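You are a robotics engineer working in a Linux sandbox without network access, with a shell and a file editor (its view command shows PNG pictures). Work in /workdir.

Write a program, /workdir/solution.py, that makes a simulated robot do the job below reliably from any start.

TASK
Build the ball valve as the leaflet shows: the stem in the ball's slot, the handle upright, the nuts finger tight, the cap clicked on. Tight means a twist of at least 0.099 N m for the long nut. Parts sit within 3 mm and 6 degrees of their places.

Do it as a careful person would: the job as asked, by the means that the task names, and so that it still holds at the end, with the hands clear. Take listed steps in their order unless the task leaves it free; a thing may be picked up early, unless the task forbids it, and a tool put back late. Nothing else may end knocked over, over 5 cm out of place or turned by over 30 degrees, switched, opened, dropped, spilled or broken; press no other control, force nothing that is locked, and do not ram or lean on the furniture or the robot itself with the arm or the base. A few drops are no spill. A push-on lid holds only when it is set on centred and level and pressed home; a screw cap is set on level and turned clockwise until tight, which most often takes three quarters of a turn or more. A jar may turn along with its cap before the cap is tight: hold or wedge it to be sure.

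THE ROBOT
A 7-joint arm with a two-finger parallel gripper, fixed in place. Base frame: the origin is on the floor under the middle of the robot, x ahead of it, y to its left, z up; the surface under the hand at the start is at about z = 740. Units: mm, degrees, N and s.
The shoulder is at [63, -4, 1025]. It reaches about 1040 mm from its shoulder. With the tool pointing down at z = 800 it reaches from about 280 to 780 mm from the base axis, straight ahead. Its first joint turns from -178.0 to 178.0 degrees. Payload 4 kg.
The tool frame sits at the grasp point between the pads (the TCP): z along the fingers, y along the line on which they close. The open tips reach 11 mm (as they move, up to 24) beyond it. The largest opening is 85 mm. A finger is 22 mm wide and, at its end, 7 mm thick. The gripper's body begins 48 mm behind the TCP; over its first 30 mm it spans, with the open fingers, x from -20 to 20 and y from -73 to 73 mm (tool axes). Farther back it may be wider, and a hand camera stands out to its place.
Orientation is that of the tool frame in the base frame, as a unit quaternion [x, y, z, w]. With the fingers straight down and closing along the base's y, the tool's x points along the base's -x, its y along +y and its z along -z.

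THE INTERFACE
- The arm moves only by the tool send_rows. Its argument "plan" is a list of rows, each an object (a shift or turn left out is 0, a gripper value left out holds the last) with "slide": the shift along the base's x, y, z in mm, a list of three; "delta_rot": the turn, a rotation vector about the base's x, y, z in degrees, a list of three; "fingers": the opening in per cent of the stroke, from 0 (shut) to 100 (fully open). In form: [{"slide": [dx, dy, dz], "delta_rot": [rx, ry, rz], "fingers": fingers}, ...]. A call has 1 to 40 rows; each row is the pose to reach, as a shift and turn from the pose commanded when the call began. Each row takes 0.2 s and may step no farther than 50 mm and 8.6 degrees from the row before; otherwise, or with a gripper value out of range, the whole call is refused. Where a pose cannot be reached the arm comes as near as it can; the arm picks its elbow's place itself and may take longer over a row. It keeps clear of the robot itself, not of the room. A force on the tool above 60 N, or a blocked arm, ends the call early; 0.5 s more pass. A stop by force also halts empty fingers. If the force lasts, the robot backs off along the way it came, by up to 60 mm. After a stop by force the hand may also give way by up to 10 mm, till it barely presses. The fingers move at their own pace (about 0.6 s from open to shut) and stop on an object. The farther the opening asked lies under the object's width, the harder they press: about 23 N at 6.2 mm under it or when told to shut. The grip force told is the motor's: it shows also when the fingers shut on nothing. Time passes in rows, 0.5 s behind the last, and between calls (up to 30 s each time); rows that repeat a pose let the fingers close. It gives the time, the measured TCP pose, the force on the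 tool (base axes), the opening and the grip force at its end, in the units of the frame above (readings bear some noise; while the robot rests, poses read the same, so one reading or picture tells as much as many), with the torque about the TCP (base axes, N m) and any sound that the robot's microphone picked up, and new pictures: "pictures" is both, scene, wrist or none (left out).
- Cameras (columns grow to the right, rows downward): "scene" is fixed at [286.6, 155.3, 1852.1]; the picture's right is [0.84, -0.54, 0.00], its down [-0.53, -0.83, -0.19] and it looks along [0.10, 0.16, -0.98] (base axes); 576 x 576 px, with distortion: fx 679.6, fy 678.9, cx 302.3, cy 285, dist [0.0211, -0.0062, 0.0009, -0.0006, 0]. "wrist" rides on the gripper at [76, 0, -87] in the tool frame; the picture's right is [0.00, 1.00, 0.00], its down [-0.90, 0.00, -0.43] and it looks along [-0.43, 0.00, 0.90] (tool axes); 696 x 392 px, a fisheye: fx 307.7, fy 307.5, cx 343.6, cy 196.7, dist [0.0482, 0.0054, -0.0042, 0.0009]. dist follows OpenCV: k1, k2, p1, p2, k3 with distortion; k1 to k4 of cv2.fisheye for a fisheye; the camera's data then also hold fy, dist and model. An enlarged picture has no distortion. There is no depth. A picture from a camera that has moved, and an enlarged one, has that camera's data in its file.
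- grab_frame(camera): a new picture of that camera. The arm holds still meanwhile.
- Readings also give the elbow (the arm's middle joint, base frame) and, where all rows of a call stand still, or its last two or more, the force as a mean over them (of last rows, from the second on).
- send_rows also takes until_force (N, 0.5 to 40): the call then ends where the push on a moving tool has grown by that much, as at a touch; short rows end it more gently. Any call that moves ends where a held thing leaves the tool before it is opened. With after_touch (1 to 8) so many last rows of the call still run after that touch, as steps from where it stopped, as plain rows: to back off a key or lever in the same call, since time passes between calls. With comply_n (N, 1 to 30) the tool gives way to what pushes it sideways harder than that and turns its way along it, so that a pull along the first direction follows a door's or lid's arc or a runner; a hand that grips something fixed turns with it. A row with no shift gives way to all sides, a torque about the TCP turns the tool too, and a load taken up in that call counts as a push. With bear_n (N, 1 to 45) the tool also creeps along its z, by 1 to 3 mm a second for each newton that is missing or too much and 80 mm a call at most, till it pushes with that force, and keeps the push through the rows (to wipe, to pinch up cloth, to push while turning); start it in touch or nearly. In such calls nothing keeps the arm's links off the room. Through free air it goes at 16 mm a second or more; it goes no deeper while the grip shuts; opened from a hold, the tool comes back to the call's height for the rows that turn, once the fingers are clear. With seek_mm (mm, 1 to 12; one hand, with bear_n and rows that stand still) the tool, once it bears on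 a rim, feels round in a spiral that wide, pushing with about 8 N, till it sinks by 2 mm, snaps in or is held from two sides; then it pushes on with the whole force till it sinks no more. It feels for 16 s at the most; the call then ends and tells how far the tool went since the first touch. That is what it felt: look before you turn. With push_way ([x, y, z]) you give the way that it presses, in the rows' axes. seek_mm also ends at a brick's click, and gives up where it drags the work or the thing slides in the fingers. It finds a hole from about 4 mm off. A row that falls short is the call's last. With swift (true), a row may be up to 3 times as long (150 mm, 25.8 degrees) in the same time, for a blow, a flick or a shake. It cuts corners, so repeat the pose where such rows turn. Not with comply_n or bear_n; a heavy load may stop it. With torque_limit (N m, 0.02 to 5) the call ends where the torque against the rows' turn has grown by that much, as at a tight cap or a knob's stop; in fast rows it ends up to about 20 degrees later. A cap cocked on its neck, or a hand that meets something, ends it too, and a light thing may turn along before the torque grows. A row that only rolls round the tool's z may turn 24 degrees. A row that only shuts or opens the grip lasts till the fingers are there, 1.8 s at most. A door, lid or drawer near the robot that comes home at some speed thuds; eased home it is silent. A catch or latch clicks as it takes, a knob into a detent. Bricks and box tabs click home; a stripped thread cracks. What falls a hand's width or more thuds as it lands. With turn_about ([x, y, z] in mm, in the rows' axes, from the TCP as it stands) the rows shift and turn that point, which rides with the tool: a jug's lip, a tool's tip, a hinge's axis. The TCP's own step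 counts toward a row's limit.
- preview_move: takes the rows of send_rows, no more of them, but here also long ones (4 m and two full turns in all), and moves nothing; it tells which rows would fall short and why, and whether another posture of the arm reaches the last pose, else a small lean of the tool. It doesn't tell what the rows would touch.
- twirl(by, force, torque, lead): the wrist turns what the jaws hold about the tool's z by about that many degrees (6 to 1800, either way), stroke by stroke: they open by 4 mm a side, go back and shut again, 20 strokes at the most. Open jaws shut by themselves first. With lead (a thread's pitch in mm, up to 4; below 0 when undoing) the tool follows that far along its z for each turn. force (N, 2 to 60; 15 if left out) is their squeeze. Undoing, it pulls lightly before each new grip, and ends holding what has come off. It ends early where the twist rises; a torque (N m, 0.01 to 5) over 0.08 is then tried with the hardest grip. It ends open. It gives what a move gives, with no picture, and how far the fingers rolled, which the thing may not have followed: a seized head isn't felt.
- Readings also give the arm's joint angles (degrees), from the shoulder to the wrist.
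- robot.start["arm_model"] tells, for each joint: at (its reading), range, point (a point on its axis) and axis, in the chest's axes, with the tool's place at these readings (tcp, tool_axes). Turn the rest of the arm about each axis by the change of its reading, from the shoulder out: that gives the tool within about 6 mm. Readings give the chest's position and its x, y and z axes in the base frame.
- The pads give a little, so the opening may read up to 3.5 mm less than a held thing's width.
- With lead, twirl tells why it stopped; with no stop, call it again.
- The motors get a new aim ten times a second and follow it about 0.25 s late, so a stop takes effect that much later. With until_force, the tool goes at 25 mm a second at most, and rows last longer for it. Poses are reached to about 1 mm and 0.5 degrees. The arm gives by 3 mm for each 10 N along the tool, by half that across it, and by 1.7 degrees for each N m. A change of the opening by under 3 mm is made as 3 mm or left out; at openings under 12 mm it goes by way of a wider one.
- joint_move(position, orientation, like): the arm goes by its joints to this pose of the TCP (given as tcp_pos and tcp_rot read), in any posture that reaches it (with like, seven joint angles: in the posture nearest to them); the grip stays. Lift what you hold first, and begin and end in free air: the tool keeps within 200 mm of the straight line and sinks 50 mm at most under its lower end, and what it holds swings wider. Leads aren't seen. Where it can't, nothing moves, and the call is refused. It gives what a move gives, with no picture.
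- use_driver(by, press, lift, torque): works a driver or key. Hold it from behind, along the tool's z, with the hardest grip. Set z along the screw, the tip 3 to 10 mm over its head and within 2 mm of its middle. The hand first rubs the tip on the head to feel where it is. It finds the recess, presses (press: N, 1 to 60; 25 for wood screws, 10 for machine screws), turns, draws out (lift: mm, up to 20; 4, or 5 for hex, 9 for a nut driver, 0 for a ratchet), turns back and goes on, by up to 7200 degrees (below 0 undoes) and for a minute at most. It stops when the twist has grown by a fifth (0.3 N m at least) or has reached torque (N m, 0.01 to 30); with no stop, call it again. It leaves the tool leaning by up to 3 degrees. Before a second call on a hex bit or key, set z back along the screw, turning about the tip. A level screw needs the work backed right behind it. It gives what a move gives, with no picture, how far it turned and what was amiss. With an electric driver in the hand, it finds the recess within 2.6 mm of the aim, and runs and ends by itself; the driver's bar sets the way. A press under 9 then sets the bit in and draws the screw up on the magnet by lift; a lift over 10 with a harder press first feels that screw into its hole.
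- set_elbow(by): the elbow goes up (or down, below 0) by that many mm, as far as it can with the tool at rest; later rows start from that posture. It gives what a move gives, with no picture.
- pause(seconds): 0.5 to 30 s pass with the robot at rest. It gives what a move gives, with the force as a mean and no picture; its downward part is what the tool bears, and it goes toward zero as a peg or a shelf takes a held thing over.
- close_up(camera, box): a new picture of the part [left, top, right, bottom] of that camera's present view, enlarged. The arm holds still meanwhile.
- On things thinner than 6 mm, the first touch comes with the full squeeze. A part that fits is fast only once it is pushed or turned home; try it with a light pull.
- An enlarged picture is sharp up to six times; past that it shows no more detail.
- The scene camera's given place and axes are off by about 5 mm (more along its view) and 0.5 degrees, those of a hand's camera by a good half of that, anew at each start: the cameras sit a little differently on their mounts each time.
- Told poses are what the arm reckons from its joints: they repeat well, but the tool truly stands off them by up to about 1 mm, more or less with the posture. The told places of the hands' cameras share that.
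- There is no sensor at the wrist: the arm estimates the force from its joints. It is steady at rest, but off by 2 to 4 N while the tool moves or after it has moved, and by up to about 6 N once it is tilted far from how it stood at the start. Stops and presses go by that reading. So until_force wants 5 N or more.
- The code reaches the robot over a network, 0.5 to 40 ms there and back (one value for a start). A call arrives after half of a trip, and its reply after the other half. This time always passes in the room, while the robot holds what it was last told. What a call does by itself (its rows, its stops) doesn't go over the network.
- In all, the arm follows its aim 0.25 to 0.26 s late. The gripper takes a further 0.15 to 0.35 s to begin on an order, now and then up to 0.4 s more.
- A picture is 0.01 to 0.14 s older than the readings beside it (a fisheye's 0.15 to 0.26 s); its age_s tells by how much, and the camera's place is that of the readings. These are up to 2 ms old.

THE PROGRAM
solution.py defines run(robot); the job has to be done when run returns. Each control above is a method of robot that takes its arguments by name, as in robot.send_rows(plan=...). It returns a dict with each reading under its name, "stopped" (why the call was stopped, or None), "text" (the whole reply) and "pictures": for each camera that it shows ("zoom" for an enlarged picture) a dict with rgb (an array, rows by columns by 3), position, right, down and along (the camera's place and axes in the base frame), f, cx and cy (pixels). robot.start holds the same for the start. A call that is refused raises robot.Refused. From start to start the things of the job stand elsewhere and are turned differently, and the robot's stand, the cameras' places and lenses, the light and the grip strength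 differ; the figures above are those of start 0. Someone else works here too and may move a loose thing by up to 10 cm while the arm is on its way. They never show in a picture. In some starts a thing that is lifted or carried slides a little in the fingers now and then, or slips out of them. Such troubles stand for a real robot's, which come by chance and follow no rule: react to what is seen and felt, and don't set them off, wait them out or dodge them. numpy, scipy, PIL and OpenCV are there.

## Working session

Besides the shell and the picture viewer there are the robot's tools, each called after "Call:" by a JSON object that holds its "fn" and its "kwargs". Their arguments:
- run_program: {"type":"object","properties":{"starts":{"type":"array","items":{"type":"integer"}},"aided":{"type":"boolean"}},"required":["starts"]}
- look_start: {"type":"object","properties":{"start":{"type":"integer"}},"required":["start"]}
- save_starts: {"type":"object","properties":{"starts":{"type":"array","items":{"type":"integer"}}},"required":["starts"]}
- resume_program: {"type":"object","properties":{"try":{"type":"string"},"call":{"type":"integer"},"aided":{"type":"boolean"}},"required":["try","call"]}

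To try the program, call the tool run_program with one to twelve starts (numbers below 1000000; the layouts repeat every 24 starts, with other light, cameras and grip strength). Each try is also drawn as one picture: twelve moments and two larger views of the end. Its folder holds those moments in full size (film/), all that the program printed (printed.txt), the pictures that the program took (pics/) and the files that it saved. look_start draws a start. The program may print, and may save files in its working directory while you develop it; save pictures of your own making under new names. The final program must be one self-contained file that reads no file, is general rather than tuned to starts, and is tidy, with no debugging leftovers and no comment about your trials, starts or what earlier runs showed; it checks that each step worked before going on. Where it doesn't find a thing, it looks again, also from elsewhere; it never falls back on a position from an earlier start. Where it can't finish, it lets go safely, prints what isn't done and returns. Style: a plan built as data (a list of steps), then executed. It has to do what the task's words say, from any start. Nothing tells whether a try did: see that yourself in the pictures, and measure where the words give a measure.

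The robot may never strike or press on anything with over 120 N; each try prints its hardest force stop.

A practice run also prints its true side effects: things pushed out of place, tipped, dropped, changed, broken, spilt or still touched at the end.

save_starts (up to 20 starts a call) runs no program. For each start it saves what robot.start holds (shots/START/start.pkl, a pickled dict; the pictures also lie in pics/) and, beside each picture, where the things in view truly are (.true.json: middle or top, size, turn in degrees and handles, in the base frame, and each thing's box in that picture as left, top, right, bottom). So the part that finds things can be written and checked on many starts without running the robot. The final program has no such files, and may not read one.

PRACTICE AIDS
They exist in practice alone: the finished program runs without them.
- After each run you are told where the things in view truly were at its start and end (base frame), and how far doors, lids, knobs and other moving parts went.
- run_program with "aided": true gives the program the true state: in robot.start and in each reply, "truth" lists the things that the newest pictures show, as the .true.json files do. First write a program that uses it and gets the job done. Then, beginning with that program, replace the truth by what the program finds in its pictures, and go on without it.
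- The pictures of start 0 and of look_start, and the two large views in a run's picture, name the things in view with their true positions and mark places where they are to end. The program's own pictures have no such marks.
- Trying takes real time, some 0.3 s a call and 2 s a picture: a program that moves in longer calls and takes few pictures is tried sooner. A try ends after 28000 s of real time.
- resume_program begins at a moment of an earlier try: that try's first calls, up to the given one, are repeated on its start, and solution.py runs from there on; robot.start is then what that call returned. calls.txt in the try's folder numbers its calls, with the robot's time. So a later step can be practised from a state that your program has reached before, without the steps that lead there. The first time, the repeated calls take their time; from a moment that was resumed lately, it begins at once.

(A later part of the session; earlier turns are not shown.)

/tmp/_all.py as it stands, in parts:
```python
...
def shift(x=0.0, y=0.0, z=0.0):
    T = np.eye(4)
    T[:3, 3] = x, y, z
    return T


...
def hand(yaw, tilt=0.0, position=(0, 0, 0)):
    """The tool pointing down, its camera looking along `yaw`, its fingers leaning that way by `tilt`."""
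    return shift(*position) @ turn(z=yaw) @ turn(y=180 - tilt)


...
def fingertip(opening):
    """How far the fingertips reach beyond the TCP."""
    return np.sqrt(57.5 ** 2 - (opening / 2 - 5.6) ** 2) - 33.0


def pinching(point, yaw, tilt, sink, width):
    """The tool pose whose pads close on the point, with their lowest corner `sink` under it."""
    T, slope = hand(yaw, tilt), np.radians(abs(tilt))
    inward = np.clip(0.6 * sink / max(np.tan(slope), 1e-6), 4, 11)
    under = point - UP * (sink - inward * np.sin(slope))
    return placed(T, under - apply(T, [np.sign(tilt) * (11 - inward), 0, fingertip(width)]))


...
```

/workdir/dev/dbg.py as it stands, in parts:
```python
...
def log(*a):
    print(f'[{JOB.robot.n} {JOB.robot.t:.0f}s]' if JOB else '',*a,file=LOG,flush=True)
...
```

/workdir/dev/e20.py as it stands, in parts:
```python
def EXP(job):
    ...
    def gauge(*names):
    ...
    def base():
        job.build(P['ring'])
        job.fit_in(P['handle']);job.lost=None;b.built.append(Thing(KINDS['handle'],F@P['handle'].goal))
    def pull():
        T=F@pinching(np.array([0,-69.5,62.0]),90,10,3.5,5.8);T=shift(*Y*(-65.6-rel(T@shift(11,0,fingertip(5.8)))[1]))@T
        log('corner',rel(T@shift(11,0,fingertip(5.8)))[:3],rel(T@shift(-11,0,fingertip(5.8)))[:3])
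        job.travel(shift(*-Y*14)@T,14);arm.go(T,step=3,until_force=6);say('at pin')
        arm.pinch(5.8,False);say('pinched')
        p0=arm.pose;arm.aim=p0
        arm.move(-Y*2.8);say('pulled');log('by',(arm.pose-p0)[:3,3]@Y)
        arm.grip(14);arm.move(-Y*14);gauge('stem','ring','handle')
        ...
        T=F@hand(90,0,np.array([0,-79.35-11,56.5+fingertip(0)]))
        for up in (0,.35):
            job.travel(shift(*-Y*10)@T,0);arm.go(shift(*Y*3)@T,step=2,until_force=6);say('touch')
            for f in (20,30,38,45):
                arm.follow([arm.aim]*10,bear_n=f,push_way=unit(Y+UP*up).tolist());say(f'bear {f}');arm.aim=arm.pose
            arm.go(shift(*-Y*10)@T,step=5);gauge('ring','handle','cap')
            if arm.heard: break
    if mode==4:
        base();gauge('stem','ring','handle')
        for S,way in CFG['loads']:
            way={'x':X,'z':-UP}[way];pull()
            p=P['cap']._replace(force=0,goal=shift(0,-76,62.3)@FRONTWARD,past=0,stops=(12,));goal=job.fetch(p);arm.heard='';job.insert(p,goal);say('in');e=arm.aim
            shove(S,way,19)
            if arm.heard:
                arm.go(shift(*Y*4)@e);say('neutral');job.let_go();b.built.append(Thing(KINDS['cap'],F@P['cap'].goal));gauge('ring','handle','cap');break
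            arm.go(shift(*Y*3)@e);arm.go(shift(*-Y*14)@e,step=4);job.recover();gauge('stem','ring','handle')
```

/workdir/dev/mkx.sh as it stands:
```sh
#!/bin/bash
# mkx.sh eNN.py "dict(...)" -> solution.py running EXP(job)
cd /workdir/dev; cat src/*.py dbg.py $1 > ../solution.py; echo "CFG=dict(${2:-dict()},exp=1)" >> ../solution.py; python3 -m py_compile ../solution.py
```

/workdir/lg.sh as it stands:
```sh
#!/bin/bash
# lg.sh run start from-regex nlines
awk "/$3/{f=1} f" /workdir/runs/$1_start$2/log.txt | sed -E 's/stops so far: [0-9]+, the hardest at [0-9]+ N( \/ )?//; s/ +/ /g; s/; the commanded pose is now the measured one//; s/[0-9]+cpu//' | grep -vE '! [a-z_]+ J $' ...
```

```bash
cd /workdir; ./lg.sh 032 58 "." 200 150 | grep -vE "spot|measure|plan_|pick " | head -110; cd dev; ./mkx.sh e20.py "{'from':29,'step':25,'mode':3}"
```

```text
[1061 2511s] guarded end off [0.4 0.1 1.4] F [ 2.97 -0.85 2.6 ] part [ 50.4 -150.1 11. ]
[1083 2546s] line_up firm 0.81 [1. 0.6 0. 0. 0. 0. ] slid 0.82 [ 1.1 0.7 -0.1 -0. 0.1 -0.1] onto 0.57 [ 0.3 -1.1 -0. 0. ] op 21.6 s006
[1085 2548s] guarded end off [ 0.8 0.3 -0.5] F [-0.28 -0.28 0.5 ] part [ 1.1 -72.9 61.9]
[1087 2549s] line_up firm 0.8 [-0.3 -0.2 -0. -0. 0. -0. ] slid 0.82 [-0.1 -0.2 -0.2 -0. 0.5 -0.1] onto 0.75 [ 0.5 -0.9 -0. 0.1] op 21.6 s007
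[1089 2553s] guarded end off [ 0.3 -0.1 -0.3] F [ 0.28 -2.26 0.8 ] part [ 0.9 -50.7 62. ]
[1095 2562s] inspect ring True [0.74] coat [0.77 0.98] [ 0.3 -0.3 0. -0. -0.2 -0.7] true-est [ 1.68 0.12 -0.17] tilt 90 yaw 180 s008
[1115 2589s] line_up firm 0.64 [ 0.8 0.4 -0. 0. 0. 0. ] slid 0.71 [ 1.4 0.3 -0.7 -0.3 -0.1 -0. ] onto 0.0 [0. 0. 0. 0.] op 18.4 s012
[1117 2591s] guarded end off [ 0.2 -0.1 -0.5] F [-0. -0.42 0.1 ] part [ 0.3 -71.5 61.6]
[1119 2592s] line_up firm 0.65 [-0.6 -0.3 -0. 0. 0. -0. ] slid 0.67 [-0.6 -0.3 0.1 0.2 0.4 0.1] onto 0.78 [ 0.7 -0.1 -0. 0. ] op 18.4 s013
[1121 2595s] guarded end off [ 0.7 0. -0.1] F [-0.21 -0.64 -1. ] part [ 1.4 -60.5 62. ]
[1128 2609s] GAUGE body 0.2 t0 (0.82) stem -43.5 t90 (0.43) ring -51.9 t92 (0.82) handle -61.1 t93 (0.78) s014
[1132 2617s] GAUGE body -0.4 t0 (0.79) stem -43.3 t92 (0.71) ring -51.8 t91 (0.81) handle -60.8 t93 (0.81) s015
[1132 2617s] corner [ 0. -65.6 58.5] [ 0. -44. 62.3]
[1134 2623s] ! send_rows stopped in row 3: the held thing left the tool J 
```

Call:
{"fn": "resume_program", "kwargs": {"try": "029_start58", "call": 1043, "aided": true}}

```text
start 58: the program ran to its end; ended at 2731 s after 151 calls; force stops 0; side effects: none; picture: runs/033_start58/film.png
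truly, at the start (base frame, mm): body seal middle [353.0, 602.0, 755.0], turned -45.0 degrees; body seal middle [294.0, 655.0, 755.0], turned -46.0 degrees; ball seat middle [231.0, 707.0, 746.0], turned -53.0 degrees; ball seat middle [227.0, 560.0, 745.0], turned -57.0 degrees; slotted ball middle [275.0, 364.0, 756.0], turned -72.0 degrees; centre body middle [294.0, 491.0, 763.0], turned -127.0 degrees; upper valve end middle [88.0, 606.0, 755.0], turned -51.0 degrees; stud washer middle [578.0, 319.0, 747.0], turned -30.0 degrees; stud washer middle [617.0, 296.0, 747.0], turned -47.0 degrees; stud washer middle [656.0, 251.0, 747.0], turned -65.0 degrees; stud washer middle [700.0, 262.0, 755.0], turned -45.0 degrees; valve stem middle [472.0, 250.0, 752.0], turned -45.0 degrees; gland ring middle [512.0, 216.0, 757.0], turned -45.0 degrees; wing handle middle [549.0, 180.0, 781.0], turned -45.0 degrees; long nut middle [440.0, 123.0, 746.0], turned -100.0 degrees; long nut middle [331.0, 320.0, 746.0], turned 62.0 degrees
truly, at the end (base frame, mm): body seal middle [435.0, 436.0, 779.0], turned -47.0 degrees; centre body middle [432.0, 432.0, 804.0], turned -44.0 degrees; upper valve end middle [435.0, 435.0, 836.0], turned -45.0 degrees; stud washer middle [435.0, 476.0, 838.0], turned 48.0 degrees; stud washer middle [434.0, 394.0, 838.0], turned 75.0 degrees; stud washer middle [394.0, 435.0, 838.0], turned 2.0 degrees; stud washer middle [476.0, 436.0, 838.0], turned 56.0 degrees; valve stem middle [404.0, 404.0, 802.0], turned -44.0 degrees; gland ring middle [398.0, 398.0, 802.0], turned 134.0 degrees; wing handle middle [388.0, 388.0, 799.0], turned 137.0 degrees; long nut middle [435.0, 476.0, 851.0], turned -60.0 degrees; long nut middle [435.0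, 394.0, 851.0], turned 6.0 degrees; long nut middle [394.0, 435.0, 851.0], turned -60.0 degrees; stem cap middle [327.0, 402.0, 748.0], turned 164.0 degrees; ball valve leaflet middle [546.0, 661.0, 873.0], turned -44.0 degrees
```

```bash
cd /workdir; ./lg.sh 033 58 "measure cap" 200 150 | grep -vE "spot|measure|plan_|pick " | head -60
```

```text
[1144 2630s] line_up firm 0.71 [-0.7 0.4 0. 0. 0. 0. ] slid 0.73 [-1.6 0.5 1.1 -0.1 0.2 0.1] onto 0.46 [0.3 0.5 0. 0. ] op 18.4 s017
[1146 2634s] guarded end off [-0.6 -2. -0.3] F [ 0.14 -4.67 0.4 ] part [ -0.2 -72. 62.2]
[1146 2634s] in [ 0.2 -81.8 81.4] lag [-0.6 -2. -0.3] F [ 0.14 -4.67 0.4 ] 18.4 
[1147 2634s] [ -0.1 -72. 62. ] [-0.1 -7.4 1.7] 
[1148 2635s] [ -0.2 -72. 61.8] [ 0.4 -9.1 2.4] 
[1149 2636s] [ -0.2 -71.9 61.6] [ 0.3 -10.6 3.1] 
[1150 2637s] [ -0.2 -71.6 61.9] [ 0.6 -12.5 4.3] 
[1151 2638s] [ -0.1 -71.6 61.7] [ 0.5 -13.8 3.5] 
[1152 2639s] [ -0.2 -71.5 61.6] [ -0.2 -15.4 3.8] 
[1153 2640s] [ -0.2 -71.5 61.6] [ 0.6 -17.8 4.7] 
[1154 2641s] eased [ 0.2 -81.4 81. ] lag [-0.5 -1.7 -0.7] F [ 0.21 -3.89 -0.6 ] 18.4 
[1159 2648s] GAUGE body 0.1 t0 (0.83) ring -51.3 t92 (0.80) handle -60.5 t92 (0.80) cap -72.2 t92 (0.81) s018
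[1163 2656s] GAUGE body -0.4 t0 (0.79) ring -51.3 t91 (0.82) handle -60.3 t92 (0.82) cap -72.0 t92 (0.80) s019
[1165 2663s] touch [ -0.3 -90.1 80.7] lag [-0.3 -2.7 -0. ] F [ 0.28 -4.24 1.8 ] 0.0 
[1166 2665s] bear 20 [ -0.3 -88.8 81. ] lag [-0.3 -1.5 0.3] F [ 0.62 -20.02 7.48] 0.0 
[1167 2668s] bear 30 [ -0.3 -88.5 81. ] lag [0. 0.3 0. ] F [ 1.1 -30.28 11.27] 0.0 
[1168 2670s] bear 38 [ -0.3 -88.3 81. ] lag [0. 0.3 0. ] F [ 1.09 -37.63 13.36] 0.0 
[1169 2673s] bear 45 [ -0.1 -88. 81.3] lag [0.1 0.3 0.3] F [ -4.57 -43.42 13.26] 0.0 
[1175 2685s] GAUGE body 0.4 t0 (0.85) ring -52.6 t92 (0.76) handle -60.8 t90 (0.38) cap -70.6 t91 (0.15) s020
[1179 2694s] GAUGE body -0.1 t0 (0.79) ring -51.9 t93 (0.82) handle -58.8 t92 (0.37) cap -69.7 t92 (0.15) s021
[1181 2700s] touch [ -0.1 -87.1 80.5] lag [-0.1 0.3 -0.2] F [-0.92 -1.06 0.8 ] 0.0 
[1182 2703s] bear 20 [ -0.1 -80.5 83.8] lag [-0.1 6.9 3.1] F [ 0.33 -20.72 0.48] 0.0 
[1183 2705s] bear 30 [ -0.1 -79.9 84.1] lag [0. 0.6 0.3] F [ 1.16 -30.76 0.37] 0.0 
[1184 2708s] bear 38 [ 1.3 -79.1 85.5] lag [1.4 0.8 1.4] F [ -2.66 -37.12 -1.93] 0.0 
[1185 2711s] ! send_rows stopped in row 10: the arm was blocked (hand on something outside) J 
[1185 2711s] guarded STOP off [2.4 0.8 2.2] F [ 0.49 -2.62 -0.4 ]
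[1185 2711s] bear 45 [ 3.7 -78.2 87.7] lag [0. 0. 0.] F [ 0.49 -2.62 -0.4 ] 0.0 
[1190 2723s] GAUGE body 0.2 t0 (0.84) ring -52.9 t91 (0.74) handle -59.3 t90 (0.39) cap -70.3 t91 (0.15) s022
[1194 2731s] GAUGE body -0.2 t0 (0.80) ring -52.3 t93 (0.81) handle -61.8 t90 (0.37) cap -72.0 t91 (0.15) s023
```

```bash
cd /workdir/dev; python3 - <<'EOF'
s=open('e20.py').read()
a=s.index("        T=F@pinching(np.array([0,-69.5");b=s.index("        log('corner'")
s=s[:a]+"        T=F@hand(90,10,(0,-65.8,58.5))@shift(11,0,-fingertip(5.8))\n"+s[b:]
s=s.replace("base();gauge('stem','ring','handle')\n","base()\n")
open('e20.py','w').write(s)
EOF
./mkx.sh e20.py "{'from':29,'step':25,'mode':4,'loads':[(7,'x'),(13,'x'),(19,'x')]}"
```

```text
(no output)
```

Call:
{"fn": "resume_program", "kwargs": {"try": "029_start58", "call": 1043, "aided": true}}

```text
start 58: the program ran to its end; ended at 2920 s after 295 calls; force stops 0; side effects: none; picture: runs/034_start58/film.png
truly, at the start (base frame, mm): body seal middle [353.0, 602.0, 755.0], turned -45.0 degrees; body seal middle [294.0, 655.0, 755.0], turned -46.0 degrees; ball seat middle [231.0, 707.0, 746.0], turned -53.0 degrees; ball seat middle [227.0, 560.0, 745.0], turned -57.0 degrees; slotted ball middle [275.0, 364.0, 756.0], turned -72.0 degrees; centre body middle [294.0, 491.0, 763.0], turned -127.0 degrees; upper valve end middle [88.0, 606.0, 755.0], turned -51.0 degrees; stud washer middle [578.0, 319.0, 747.0], turned -30.0 degrees; stud washer middle [617.0, 296.0, 747.0], turned -47.0 degrees; stud washer middle [656.0, 251.0, 747.0], turned -65.0 degrees; stud washer middle [700.0, 262.0, 755.0], turned -45.0 degrees; valve stem middle [472.0, 250.0, 752.0], turned -45.0 degrees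; gland ring middle [512.0, 216.0, 757.0], turned -45.0 degrees; wing handle middle [549.0, 180.0, 781.0], turned -45.0 degrees; long nut middle [440.0, 123.0, 746.0], turned -100.0 degrees; long nut middle [331.0, 320.0, 746.0], turned 62.0 degrees
truly, at the end (base frame, mm): body seal middle [435.0, 436.0, 779.0], turned -47.0 degrees; centre body middle [432.0, 432.0, 804.0], turned -44.0 degrees; upper valve end middle [435.0, 435.0, 836.0], turned -45.0 degrees; stud washer middle [435.0, 476.0, 838.0], turned 48.0 degrees; stud washer middle [434.0, 394.0, 838.0], turned 75.0 degrees; stud washer middle [394.0, 435.0, 838.0], turned 2.0 degrees; stud washer middle [476.0, 436.0, 838.0], turned 56.0 degrees; valve stem middle [401.0, 400.0, 802.0], turned -44.0 degrees; gland ring middle [397.0, 396.0, 801.0], turned 134.0 degrees; wing handle middle [391.0, 390.0, 801.0], turned 134.0 degrees; long nut middle [435.0, 476.0, 851.0], turned -60.0 degrees; long nut middle [435.0, 394.0, 851.0], turned 6.0 degrees; long nut middle [394.0, 435.0, 851.0], turned -60.0 degrees; stem cap middle [382.0, 381.0, 801.0], turned -44.0 degrees; ball valve leaflet middle [546.0, 661.0, 873.0], turned -44.0 degrees
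```

```bash
cd /workdir; ./lg.sh 034 58 "corner" 200 150 | grep -vE "spot|measure|plan_|pick " | head -110
```

```text
[1123 2598s] corner [ -0. -87.5 54.7] [ 0. -65.8 58.5]
[1125 2601s] at pin [ -0. -80.8 81.9] lag [-0. 0. 1.2] F [-0.35 -0.49 -0.5 ] 14.5 
[1127 2604s] pinched [ 0.4 -81. 82. ] lag [ 0.4 -0.1 1.3] F [-0.07 -0.64 -0.3 ] 6.0 
[1128 2604s] pulled [ 0.1 -83.4 81.8] lag [-0.3 0.4 -0.2] F [-0.35 0.64 -0.2 ] 6.0 
[1128 2604s] by -2.4036192547664594
[1135 2618s] GAUGE body 0.1 t0 (0.81) stem -42.6 t90 (0.48) ring -51.0 t90 (0.48) handle -63.9 t89 (0.36) s014
[1139 2626s] GAUGE body -0.3 t0 (0.79) stem -46.1 t93 (0.40) ring -51.1 t90 (0.31) handle -63.3 t92 (0.56) s015
[1161 2659s] line_up firm 0.78 [-0.2 0.8 0. 0. 0. 0. ] slid 0.81 [-0.7 0.9 0.7 -0. 0.1 0. ] onto 0.58 [0. 0. 0. 0.] op 18.4 s019
[1163 2662s] guarded end off [-0.2 -1.5 -0.3] F [-0.36 -2.33 0.2 ] part [ -0. -77.5 62. ]
[1163 2662s] in [ 0.4 -87.8 81.2] lag [-0.2 -1.5 -0.3] F [-0.36 -2.33 0.2 ] 18.4 
[1164 2662s] side [ 1.6 -86.8 81.4] lag [-1.2 -0.6 -0.1] F [-1.13 -0.99 0.5 ] 18.4 
[1165 2663s] side [ 3.2 -87.2 81.3] lag [-1.5 -0.9 -0.2] F [-3.25 -0.85 0.8 ] 18.4 
[1166 2664s] side [ 3.4 -87.1 81.5] lag [-2.5 -0.8 -0. ] F [-4.31 -0.77 0.5 ] 18.4 
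[1167 2665s] side [ 3.6 -87.2 81.6] lag [-3.2 -0.9 0.1] F [-5.51 0.29 0.2 ] 18.4 
[1168 2666s] [ 3. -76.8 62.5] [-5. -1.8 0.5] 
[1169 2666s] [ 3. -75.9 62.5] [-5.4 -2. 0.7] 
[1170 2667s] [ 2.8 -75. 62.4] [-5.1 -2.4 0.8] 
[1171 2668s] [ 2.9 -74.1 62.3] [-5. -2.5 1. ] 
[1172 2669s] [ 3.1 -72.5 62.4] [-5.1 -3. 0.9] 
[1173 2670s] [ 3.1 -72.1 62.4] [-5. -3.9 1.5] 
[1174 2671s] [ 3. -71.8 62.4] [-5.3 -5.6 2.1] 
[1175 2672s] [ 3.1 -71.9 62.4] [-4.7 -7.9 3. ] 
[1176 2673s] [ 3. -72. 62.6] [-5. -9.2 3.7] 
[1177 2674s] [ 2.9 -71.8 62.5] [ -4.1 -11.5 4.6] 
[1178 2675s] [ 2.9 -71.8 62.3] [ -4.6 -13.1 5.2] 
[1179 2676s] [ 2.9 -71.7 62.3] [ -3.8 -15.6 6.3] 
[1180 2677s] [ 2.9 -71.6 62.2] [ -4.4 -17.5 7. ] 
[1181 2678s] [ 2.9 -71.6 62.2] [ -4.8 -18.9 7.5] 
[1185 2687s] guarded end off [ 0.1 -0.4 1.7] F [ 1.41 -1.14 3.9 ] part [ 0.2 -150.4 8.2]
[1190 2693s] GAUGE body 0.4 t0 (0.78) stem -44.4 t89 (0.38) ring -52.3 t93 (0.78) handle -61.5 t92 (0.77) s020
[1195 2702s] GAUGE body -0.6 t0 (0.77) stem -43.9 t91 (0.68) ring -52.1 t92 (0.82) handle -60.9 t92 (0.78) s021
[1195 2702s] corner [ -0. -87.5 54.7] [ 0. -65.8 58.5]
[1197 2708s] at pin [ 0.9 -80.7 80. ] lag [ 0.9 0.2 -0.7] F [-0.28 -0.85 0.9 ] 13.6 
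[1199 2711s] pinched [ 1. -80.8 80.2] lag [ 1. 0.1 -0.5] F [ 0.14 -0.28 1.5 ] 6.0 
[1200 2711s] pulled [ 1.1 -83.2 80.3] lag [0.1 0.3 0.1] F [0.21 1.63 1. ] 6.0 
[1200 2711s] by -2.475053827291955
[1206 2724s] GAUGE body 0.3 t0 (0.78) stem -42.6 t93 (0.52) ring -50.1 t92 (0.16) handle -59.8 t88 (0.27) s022
[1210 2732s] GAUGE body -0.6 t0 (0.76) stem -40.5 t94 (0.42) ring -54.0 t89 (0.23) handle -56.0 t92 (0.39) s023
[1233 2770s] line_up firm 0.78 [1.4 0.4 0. 0. 0. 0. ] slid 0.79 [0.8 0.4 0.7 0. 0.3 0.1] onto 0.43 [0. 0. 0. 0.] op 18.4 s027
[1235 2773s] guarded end off [-0. -1.1 0.2] F [ 0.63 -3.18 0.3 ] part [ -0. -77.3 62.5]
[1235 2773s] in [ 0.4 -84.7 83. ] lag [-0. -1.1 0.2] F [ 0.63 -3.18 0.3 ] 18.4 
[1236 2774s] side [ 2.6 -83. 83.1] lag [-0.8 0.5 0.3] F [-0.21 -0.49 0.3 ] 18.4 
[1237 2775s] side [ 3.9 -83.4 83. ] lag [-2.5 0.1 0.2] F [-3.18 -0.49 -0.3 ] 18.4 
[1238 2775s] side [ 4.3 -83.4 83.1] lag [-5.1 0.1 0.3] F [-6.36 0.29 -0.2 ] 18.4 
[1239 2776s] side [ 4.5 -83.4 83.2] lag [-7.1 0.1 0.4] F [-7.85 -0.34 -0.4 ] 18.4 
[1240 2777s] side [ 4.8 -83.4 83.8] lag [-8.6 0.1 1. ] F [-10.4 -0.91 0.6 ] 16.0 
[1241 2777s] side [ 4.8 -83.5 83.8] lag [-9.4 0. 1. ] F [-10.54 -0.62 0.6 ] 16.0 
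[1242 2778s] side [ 5. -83.6 83.7] lag [-10.1 -0.1 0.9] F [-12.02 0.01 0.81] 16.0 
[1243 2779s] [ 4.2 -76.1 63.2] [-11.3 -2.1 1.6] 
[1244 2780s] [ 4.2 -75.8 63.3] [-12.2 -3.2 0.3] 
[1245 2781s] [ 4.2 -75.1 63.6] [-12.7 -4.9 2.4] 
[1246 2782s] [ 4.1 -74.5 63.5] [-12.7 -4.9 2.7] 
[1247 2783s] [ 4. -74. 63.5] [-12.2 -6.6 3.4] 
[1248 2784s] [ 3.8 -74. 63.3] [-12.5 -8.6 4.6] 
[1249 2785s] [ 3.8 -74. 63.2] [-12.5 -8.5 4.6] 
[1250 2786s] [ 3.7 -73.9 63.1] [-12.7 -10.2 5.3] 
[1251 2786s] [ 3.9 -72.4 63.6] [-12. -11.4 6.1] 
[1252 2787s] [ 4. -71.8 63.7] [-12.2 -12. 6. ] 
[1253 2788s] [ 4. -71.4 63.8] [-12. -12.9 5.7] 
[1254 2789s] [ 4. -71.1 63.8] [-12.2 -14.2 6.4] 
[1255 2790s] [ 3.9 -70.7 63.9] [-11.7 -16.2 7.2] 
[1256 2791s] [ 3.8 -70.7 64. ] [-12. -18. 7.9] 
[1260 2801s] guarded STOP off [-0.7 -0.9 5.2] F [ 0. -0.43 1.9 ] part [ -0.8 -150.9 11.7]
[1261 2802s] guarded STOP off [-0.4 -0.6 5.1] F [ 0.28 -0.43 1.6 ] part [ -0.5 -150.6 11.6]
[1267 2813s] GAUGE body 0.4 t0 (0.77) stem -44.1 t91 (0.40) ring -52.1 t92 (0.84) handle -61.4 t92 (0.66) s028
[1271 2821s] GAUGE body -0.7 t0 (0.72) stem -43.0 t91 (0.68) ring -51.1 t93 (0.84) handle -60.3 t92 (0.78) s029
[1271 2821s] corner [ -0. -87.5 54.7] [ 0. -65.8 58.5]
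[1273 2828s] at pin [ -0.2 -80.7 81.1] lag [-0.2 0.2 0.4] F [-0.71 -2.12 0.9 ] 13.9 
[1275 2830s] pinched [ 0.3 -80.8 81.1] lag [0.3 0.1 0.4] F [-0.28 -1.84 0.8 ] 6.0 
[1276 2831s] pulled [ 0.4 -83.6 81.1] lag [ 0.1 -0. -0. ] F [-0.5 -0.5 1.1] 6.0 
[1276 2831s] by -2.828598304099294
[1282 2844s] GAUGE body 0.5 t0 (0.74) stem -42.4 t93 (0.51) ring -54.8 t90 (0.62) handle -59.7 t88 (0.29) s030
[1286 2852s] GAUGE body -0.8 t0 (0.72) stem -40.6 t86 (0.49) ring -50.2 t91 (0.30) handle -62.9 t92 (0.61) s031
[1306 2879s] line_up firm 0.71 [-0.1 0.5 0. 0. 0. -0. ] slid 0.75 [-1. 0.6 1.1 -0.1 0.2 -0.2] onto 0.41 [ 0.3 -2.4 -0. -0. ] op 18.4 s035
[1308 2882s] guarded end off [ 0.3 -0.1 -0.6] F [-0.28 -1.27 1.5 ] part [ 0.5 -78.6 61.7]
[1308 2882s] in [ 1.2 -87.8 80.6] lag [ 0.3 -0.1 -0.6] F [-0.28 -1.27 1.5 ] 18.4 
[1309 2883s] side [ 3.4 -88.1 80.8] lag [-0.5 -0.5 -0.4] F [-1.91 0.35 2.1 ] 18.4 
[1310 2883s] side [ 4.5 -88.5 81.1] lag [-2.5 -0.9 -0.1] F [-4.52 0.57 2.3 ] 18.4 
[1311 2884s] side [ 4.8 -88.5 81.2] lag [-5.1 -0.9 -0. ] F [-8.06 0.15 3.2 ] 18.4 
[1312 2885s] side [ 5.3 -88.2 81.4] lag [-7.6 -0.6 0.2] F [-12.02 -0.84 3.6 ] 18.4 
[1313 2885s] side [ 5.5 -88.2 81.5] lag [-9.8 -0.6 0.3] F [-13.5 0.08 2.91] 18.4 
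[1314 2886s] side [ 5.9 -88.2 81.6] lag [-11.2 -0.6 0.4] F [-16.62 -0.48 2.81] 18.4 
[1315 2887s] side [ 5.9 -88.2 81.7] lag [-12. -0.6 0.5] F [-16.9 -0.34 2.91] 18.4 
[1316 2888s] side [ 6. -88.4 82. ] lag [-12.7 -0.8 0.8] F [-18.53 -1.11 3.41] 18.4 
[1317 2888s] [ 4.7 -79. 63.1] [-18.2 -0.8 2.6] 
[1318 2889s] [ 4.7 -78.7 63.1] [-18.1 -2.7 3.7] 
[1319 2890s] [ 4.7 -78.1 62.9] [-18.5 -3.8 4. ] 
[1320 2891s] [ 4.8 -77.2 62.9] [-19.1 -4.8 4.4] 
[1321 2892s] [ 4.3 -76.6 63. ] [-18.9 -4.7 4.4] 
[1322 2893s] [ 4.6 -75.9 63. ] [-19. -4.9 4.5] 
[1323 2894s] [ 4.5 -74.6 63.1] [-18.8 -5.5 4.7] 
[1324 2895s] [ 4.4 -74. 63.1] [-19. -7.1 5. ] 
[1325 2896s] [ 4.3 -73.7 62.7] [-18. -8.2 5. ] 
[1326 2897s] ! send_rows heard: snap J 
[1326 2897s] [ 3.7 -72.9 62.7] [-18.3 -9.2 5.3] snap
[1327 2898s] neutral [ 2.3 -85.1 81.4] lag [ 1.3 -1.5 0.2] F [-0.7 1.55 2.7 ] 18.4 snap
[1334 2912s] GAUGE body 0.4 t0 (0.70) ring -51.1 t91 (0.23) handle -63.9 t92 (0.54) cap -75.8 t92 (0.82) s036
[1338 2920s] GAUGE body -0.5 t0 (0.71) ring -50.5 t90 (0.37) handle -63.0 t92 (0.79) cap -74.8 t92 (0.76) s037
```

```bash
cd /workdir; ls; wc -l dev/src/*.py; cat dev/src/h_job.py
```

```text
__pycache__
dev
lg.sh
m.sh
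mont.py
pics
runs
shots
solution.py
start0
  204 dev/src/a_geom.py
  115 dev/src/b_models.py
  278 dev/src/c_view.py
  229 dev/src/d_arm.py
  115 dev/src/e_world.py
  188 dev/src/f_job.py
  245 dev/src/g_build.py
  254 dev/src/h_job.py
 1628 total


# ---------------------------------------------------------------- the job

PITCH = 1.25


class Place(NamedTuple):
    """Where a part goes, and how."""
    kind: str
    goal: np.ndarray                # its pose in the fixture's frame
    stops: tuple                    # how far before the goal it is lined up with the thing named by `onto`
    short: float                    # how far before the goal it may be let go
    way: np.ndarray = DOWNWARD      # the way in
    onto: str = 'fixture'
    past: float = 2.5               # how far beyond the goal it is aimed
    lean: float = 12                # how far the hand may lean
    sink: float = None              # the fingertips' depth, if not the usual
    force: float = 0                # the push while it is held
    press: tuple = None             # the opening with which the fingers push on it afterwards, and how far its face is from its middle
    tight: bool = False             # it always needs that push
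    rim: float = 0                  # the width of the rim on which it has to be centred

    def askew(self, T):
        """How far a part at T is from being the right side up."""
        return angle_between(KINDS[self.kind].upward(T, self.goal), UP)

    def suits(self, T):
        """Whether a part at T, in the fixture's frame, sits right."""
        if KINDS[self.kind].fold > 4:
            return norm((T - self.goal)[:3, 3]) < 2.3 and angle_between(T[:3, 2], self.goal[:3, 2]) < 5
        return alike(T, self.goal, 2.3, 5)


class Job(Handler):
    def find(self, place):
        """The handiest of the loose parts that suit the place, measured."""
        kind, measured = KINDS[place.kind], []

        def awkward(thing):
            turned = place.askew(thing.pose) // 60
            doubt = 0.25 if turned > 1 and thing not in measured else 1
            flat = kind.thin and thing.place[2] < TABLE + 10
            return turned * doubt + flat / 2 + self.bench.trouble(thing.place) / 3 + norm(thing.place - self.arm.shoulder) / 2000

        for fresh in (False, True):
            if fresh:
                self.survey()
            while things := [thing for thing in self.bench.loose if thing.kind is kind]:
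                thing = min(things, key=awkward)
                if thing in measured:
                    return thing
                if self.locate(thing):
                    measured.append(thing)
        raise Setback(f'no {kind.name} was found')

    def fetch(self, place):
        """Take a part so that it can go to its place; it is set down and taken anew if need be. Returns its pose there."""
        for moves in range(4):
            thing = self.find(place)
            plan = self.plan_fit(thing, place) if thing.kind.model is not BALL or self.find_slot(thing) else None
            if plan:
                self.pick(thing, plan[0])
                return plan[1]
            plan = (moves and place.askew(thing.pose) > 45 and self.plan_aside(thing, place, True)) or self.plan_aside(thing, place)
            if not plan:
                self.shove(thing)
                raise Setback(f'the {thing.kind.name} cannot be gripped where it lies')
            self.pick(thing, plan[0])
            self.put_down(plan[1])
        raise Setback(f'the {place.kind} cannot be gripped as it has to be')

    def press(self, place, force):
        """Push a part home: down with the fingertips, at four points, or backward with the fingers' sides."""
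        arm, fixture, (opening, face) = self.arm, self.bench.fixture, place.press
        way, point = fixture[:3, :3] @ place.way, place.goal[:3, 3] - place.way * face
        upright = place.way is DOWNWARD
        for yaws in ((90, 270), (0, 180)) if upright else ((90,),):
            tips = point if upright else point - [0, 11, 6]
            T = min((fixture @ hand(yaw, 0, tips + UP * fingertip(opening)) for yaw in yaws), key=arm.effort)
            before = shift(*-way * (place.short + 8)) @ T
            self.travel(before, opening)
            arm.go(shift(*way * 3) @ T, step=2, until_force=6)
            arm.push(way, force)
            arm.go(before, step=10)

    def inspect(self, place):
        """Look at a place, from several sides if need be. Returns the part that is seen at or near it, or None."""
        kind, fixture = KINDS[place.kind], self.bench.fixture
        goal, upright, ahead = fixture @ place.goal, place.way is DOWNWARD, heading(fixture[:3, 1])
        starts = [shift(*fixture[:3, :3] @ place.way * -back) @ goal @ turn(z=yaw) for back in (0, 3, 6, 9)
                  for yaw in range(0, 60 if kind.fold == 6 else 1, 15)]
        spread = (0.05, 0.05, 3, 2, 2, 1) if upright else (0.5, 3, 0.05, 0.1, 2, 1)
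        for slant, facing in ((42 if upright else 10, ahead if kind.model is BALL else None), (30, ahead + 35), (30, ahead - 35)):
            thing, screens = Thing(kind, goal), self.bench.screens()
            view = self.peek(thing.place, kind.model.radius + 20, slant, facing, thing)
            thing.pose, agree = max((fit(kind.model, T, [view], spread, (2, 1, 0.5), screens, fixture) for T in starts), key=lambda f: f[1])
            if kind.model is BALL:
                thing.pose, contrast = slot_in(view, thing.pose)
                agree *= contrast > 0.4
            if agree * np.sqrt(1 if kind.paint == 'steel' else view.coat(kind, thing.pose, screens)[1]) > kind.least:
                return thing
        return None

    def screw(self, torque):
        """Turn the nut between the fingers until it takes this twist."""
        for _ in range(4):
            self.arm.twirl(1800, torque, PITCH)
            if 'twist' in (self.arm.state['stopped'] or ''):
                return
        raise Setback('the nut does not get tight')

    def centre(self, place):
        """Close the fingers round a ring and the rim that it lies on, from two sides."""
        arm, width = self.arm, place.rim
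        for yaws in ((90, 270), (0, 180)):
            T = min((self.bench.fixture @ hand(yaw, 0, place.goal[:3, 3] + UP * (fingertip(width) - 5)) for yaw in yaws), key=arm.effort)
            self.travel(shift(z=20) @ T, width + 14)
            arm.go(T, step=4, until_force=8)
            arm.grip(width - 2)
            arm.grip(width + 14)
            arm.move(UP * 20, step=10)

    def fit_in(self, place):
        """Fetch a part and leave it at its place."""
        goal = self.fetch(place)
        self.arm.heard = ''
        self.insert(place, goal)
        if place.kind == 'nut':
            self.screw(0.04)
        self.lost = self.let_go()

    def settle(self, place, thing):
        """Help a part on that has stopped short of its place."""
        if place.kind == 'nut':
            self.tighten(place, 0.06, thing.pose)
        if place.rim:
            self.centre(place)
        if place.press:
            self.press(place, 48)

    def take_off(self, place, thing):
        """Take a part off the valve, and set it aside."""
        self.bench.measure(thing, [self.peek(thing.place, thing.kind.model.radius + 16, slant, but=thing) for slant in (0, 38)])
        plan = self.plan_fit(thing, place) or self.plan_aside(thing, place)
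        if plan:
            self.bench.loose.append(thing)
            self.pick(thing, plan[0], self.bench.fixture[:3, :3] @ place.way * -place.stops[0])
            self.lost = None

    def build(self, place):
        """Fit a part, unless it has come down at its place already, and see that it sits right."""
        bench, goal = self.bench, self.bench.fixture @ place.goal
        if not (self.lost and norm((self.lost.place - goal[:3, 3])[:2]) < 60 and self.inspect(place)):
            self.fit_in(place)
        bench.loose = [thing for thing in bench.loose if thing is not self.lost]
        if place.rim:
            self.centre(place)
        if place.tight and 'snap' not in self.arm.heard:
            self.press(place, 30)
        for tries in (2, 1, 0):
            thing = self.inspect(place)
            if not thing:
                self.drop_at(KINDS[place.kind], goal)
                raise Setback(f'the {place.kind} is not at its place')
            if place.suits(inv(bench.fixture) @ thing.pose):
                break
            if not tries:
                if place.kind != 'nut':
                    self.take_off(place, thing)
                raise Setback(f'the {place.kind} does not sit right')
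            self.settle(place, thing)
        self.lost = None
        bench.built.append(Thing(KINDS[place.kind], goal))
        self.missing[place.kind] -= 1

    def tighten(self, place, torque, nut=None):
        arm, (hold, *_) = self.arm, KINDS['nut'].holds
        goal = self.bench.fixture @ place.goal
        point = goal[:3, 3] + UP * (0 if nut is None else (nut - goal)[2, 3])
        T = min((pinching(point, heading(goal[:3, 0]) + yaw, 0, hold.sink, hold.width) for yaw in range(45, 360, 90)), key=arm.effort)
        self.travel(shift(z=16) @ T, 23)
        if arm.touch(T, 8, 4) > 3:
            raise Setback('the fingers do not go over the nut')
        self.screw(torque)
        arm.move(UP * 30, step=15)

    def withdraw(self):
        self.travel(self.arm.within(self.bench.fixture @ hand(90, 0, (0, -120, 330))), STROKE)

    def recover(self):
        """After a setback: put down whatever is held, as level as it can be."""
        if self.held:
            kind, carry = self.held.kind, self.held.pose
            tops = [(carry @ S)[:3, :3] @ rest[2, :3] for rest in kind.rests for S in kind.twins]
            level = min((tilt_for(up) for up in tops if abs(up[1]) < 0.2), key=abs, default=0)
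            grip, spots = self.grip._replace(carry=carry), self.bench.free_spots(self.arm.pose[:3, 3], self.arm.shoulder)
            pose = next((Q for fall in (0, 2, 4, 7, 11, 16, 25) for tilt in (np.clip(level, -50, 50), 0)
                         for Q in self.spare_poses(self.held, grip, tilt, ROOMS[1], spots, fall)), None)
            if pose is None:
                raise Setback(f'there is no place to put the {kind.name} down')
            self.put_down(pose)


NUTS = [Place('nut', shift(x, y, 110.7), (17,), 13.5, lean=2, past=-6) for x, y in STUDS]
CROSSWISE = [NUTS[k] for k in (0, 3, 1, 2)]
PLAN = [
    ('find the fixture and the parts', Job.set_up),
    ('lower seal', Job.build, Place('seal', shift(z=39.2), (85, 14), 10.5, lean=2, press=(52, 1.35), tight=True)),
    ('lower seat, cup up', Job.build, Place('seat', shift(z=45.3), (80, 10), 2.5, press=(30, 5.45))),
    ('ball, slot to the front', Job.build, Place('ball', shift(z=62.8), (75, 14), 2)),
    ('centre body', Job.build, Place('body', shift(z=62.8), (80, 40), 2.5, press=(52, 21.8))),
    ('stem', Job.build, Place('stem', shift(0, -45.2, 62.8) @ FRONTWARD, (36,), 2.2, BACKWARD, 'body', 0.3, 56, press=(0, 28.1))),
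    ('upper seat, cup down', Job.build, Place('seat', shift(z=80) @ UPTURNED, (50, 15), 6, sink=-1, press=(26, 5.45))),
    ('upper seal', Job.build, Place('seal', shift(z=86), (40, 8), 5.5, lean=2, rim=59.6)),
    ('upper end', Job.build, Place('end', shift(z=96.3), (45, 28), 5.5, press=(52, 0.4), tight=True)),
    *[(f'washer {k + 1}', Job.build, Place('washer', shift(x, y, 97.7), (22,), 8)) for k, (x, y) in enumerate(STUDS)],
    *[(f'nut {k + 1}', Job.build, nut) for k, nut in enumerate(CROSSWISE)],
    *[(f'nut {k + 1} to {torque} N m', Job.tighten, nut, torque) for torque in (0.12, 0.16) for k, nut in enumerate(CROSSWISE)],
    ('gland ring', Job.build, Place('ring', shift(0, -51.1, 62.4) @ FRONTWARD, (33, 21), 2, BACKWARD, 'stem', lean=56, press=(14, 5.07))),
    ('handle, upright', Job.build, Place('handle', shift(0, -60.4, 62.1) @ FRONTWARD, (22, 11), 2, BACKWARD, 'stem', lean=56, press=(12, 4.1))),
    ('cap, clicked on', Job.build, Place('cap', shift(0, -71.9, 61.7) @ FRONTWARD, (13,), 2.5, BACKWARD, 'stem', lean=56, force=16,
                                         press=(0, 7.45), tight=True)),
    ('take the hand away', Job.withdraw),
]
ATTEMPTS = 20


def attempt(job, title, action, *details):
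    """Do one step, starting afresh after each setback. Returns whether it is done."""
    for _ in range(ATTEMPTS):
        try:
            job.recover()
            action(job, *details)
            return True
        except (Setback, job.robot.Refused) as setback:
            print(f'{title}: {setback}')
    return False


def execute(job, plan):
    for done, step in enumerate(plan):
        if not attempt(job, *step):
            if job.bench:
                attempt(job, *plan[-1])
            print('Not done:', '; '.join(title for title, *_ in plan[done:]))
            return
    print('The valve is built.')


def run(robot):
    job = Job(robot)
    job.missing = Counter(details[0].kind for _, action, *details in PLAN if action is Job.build)
    execute(job, PLAN)
```

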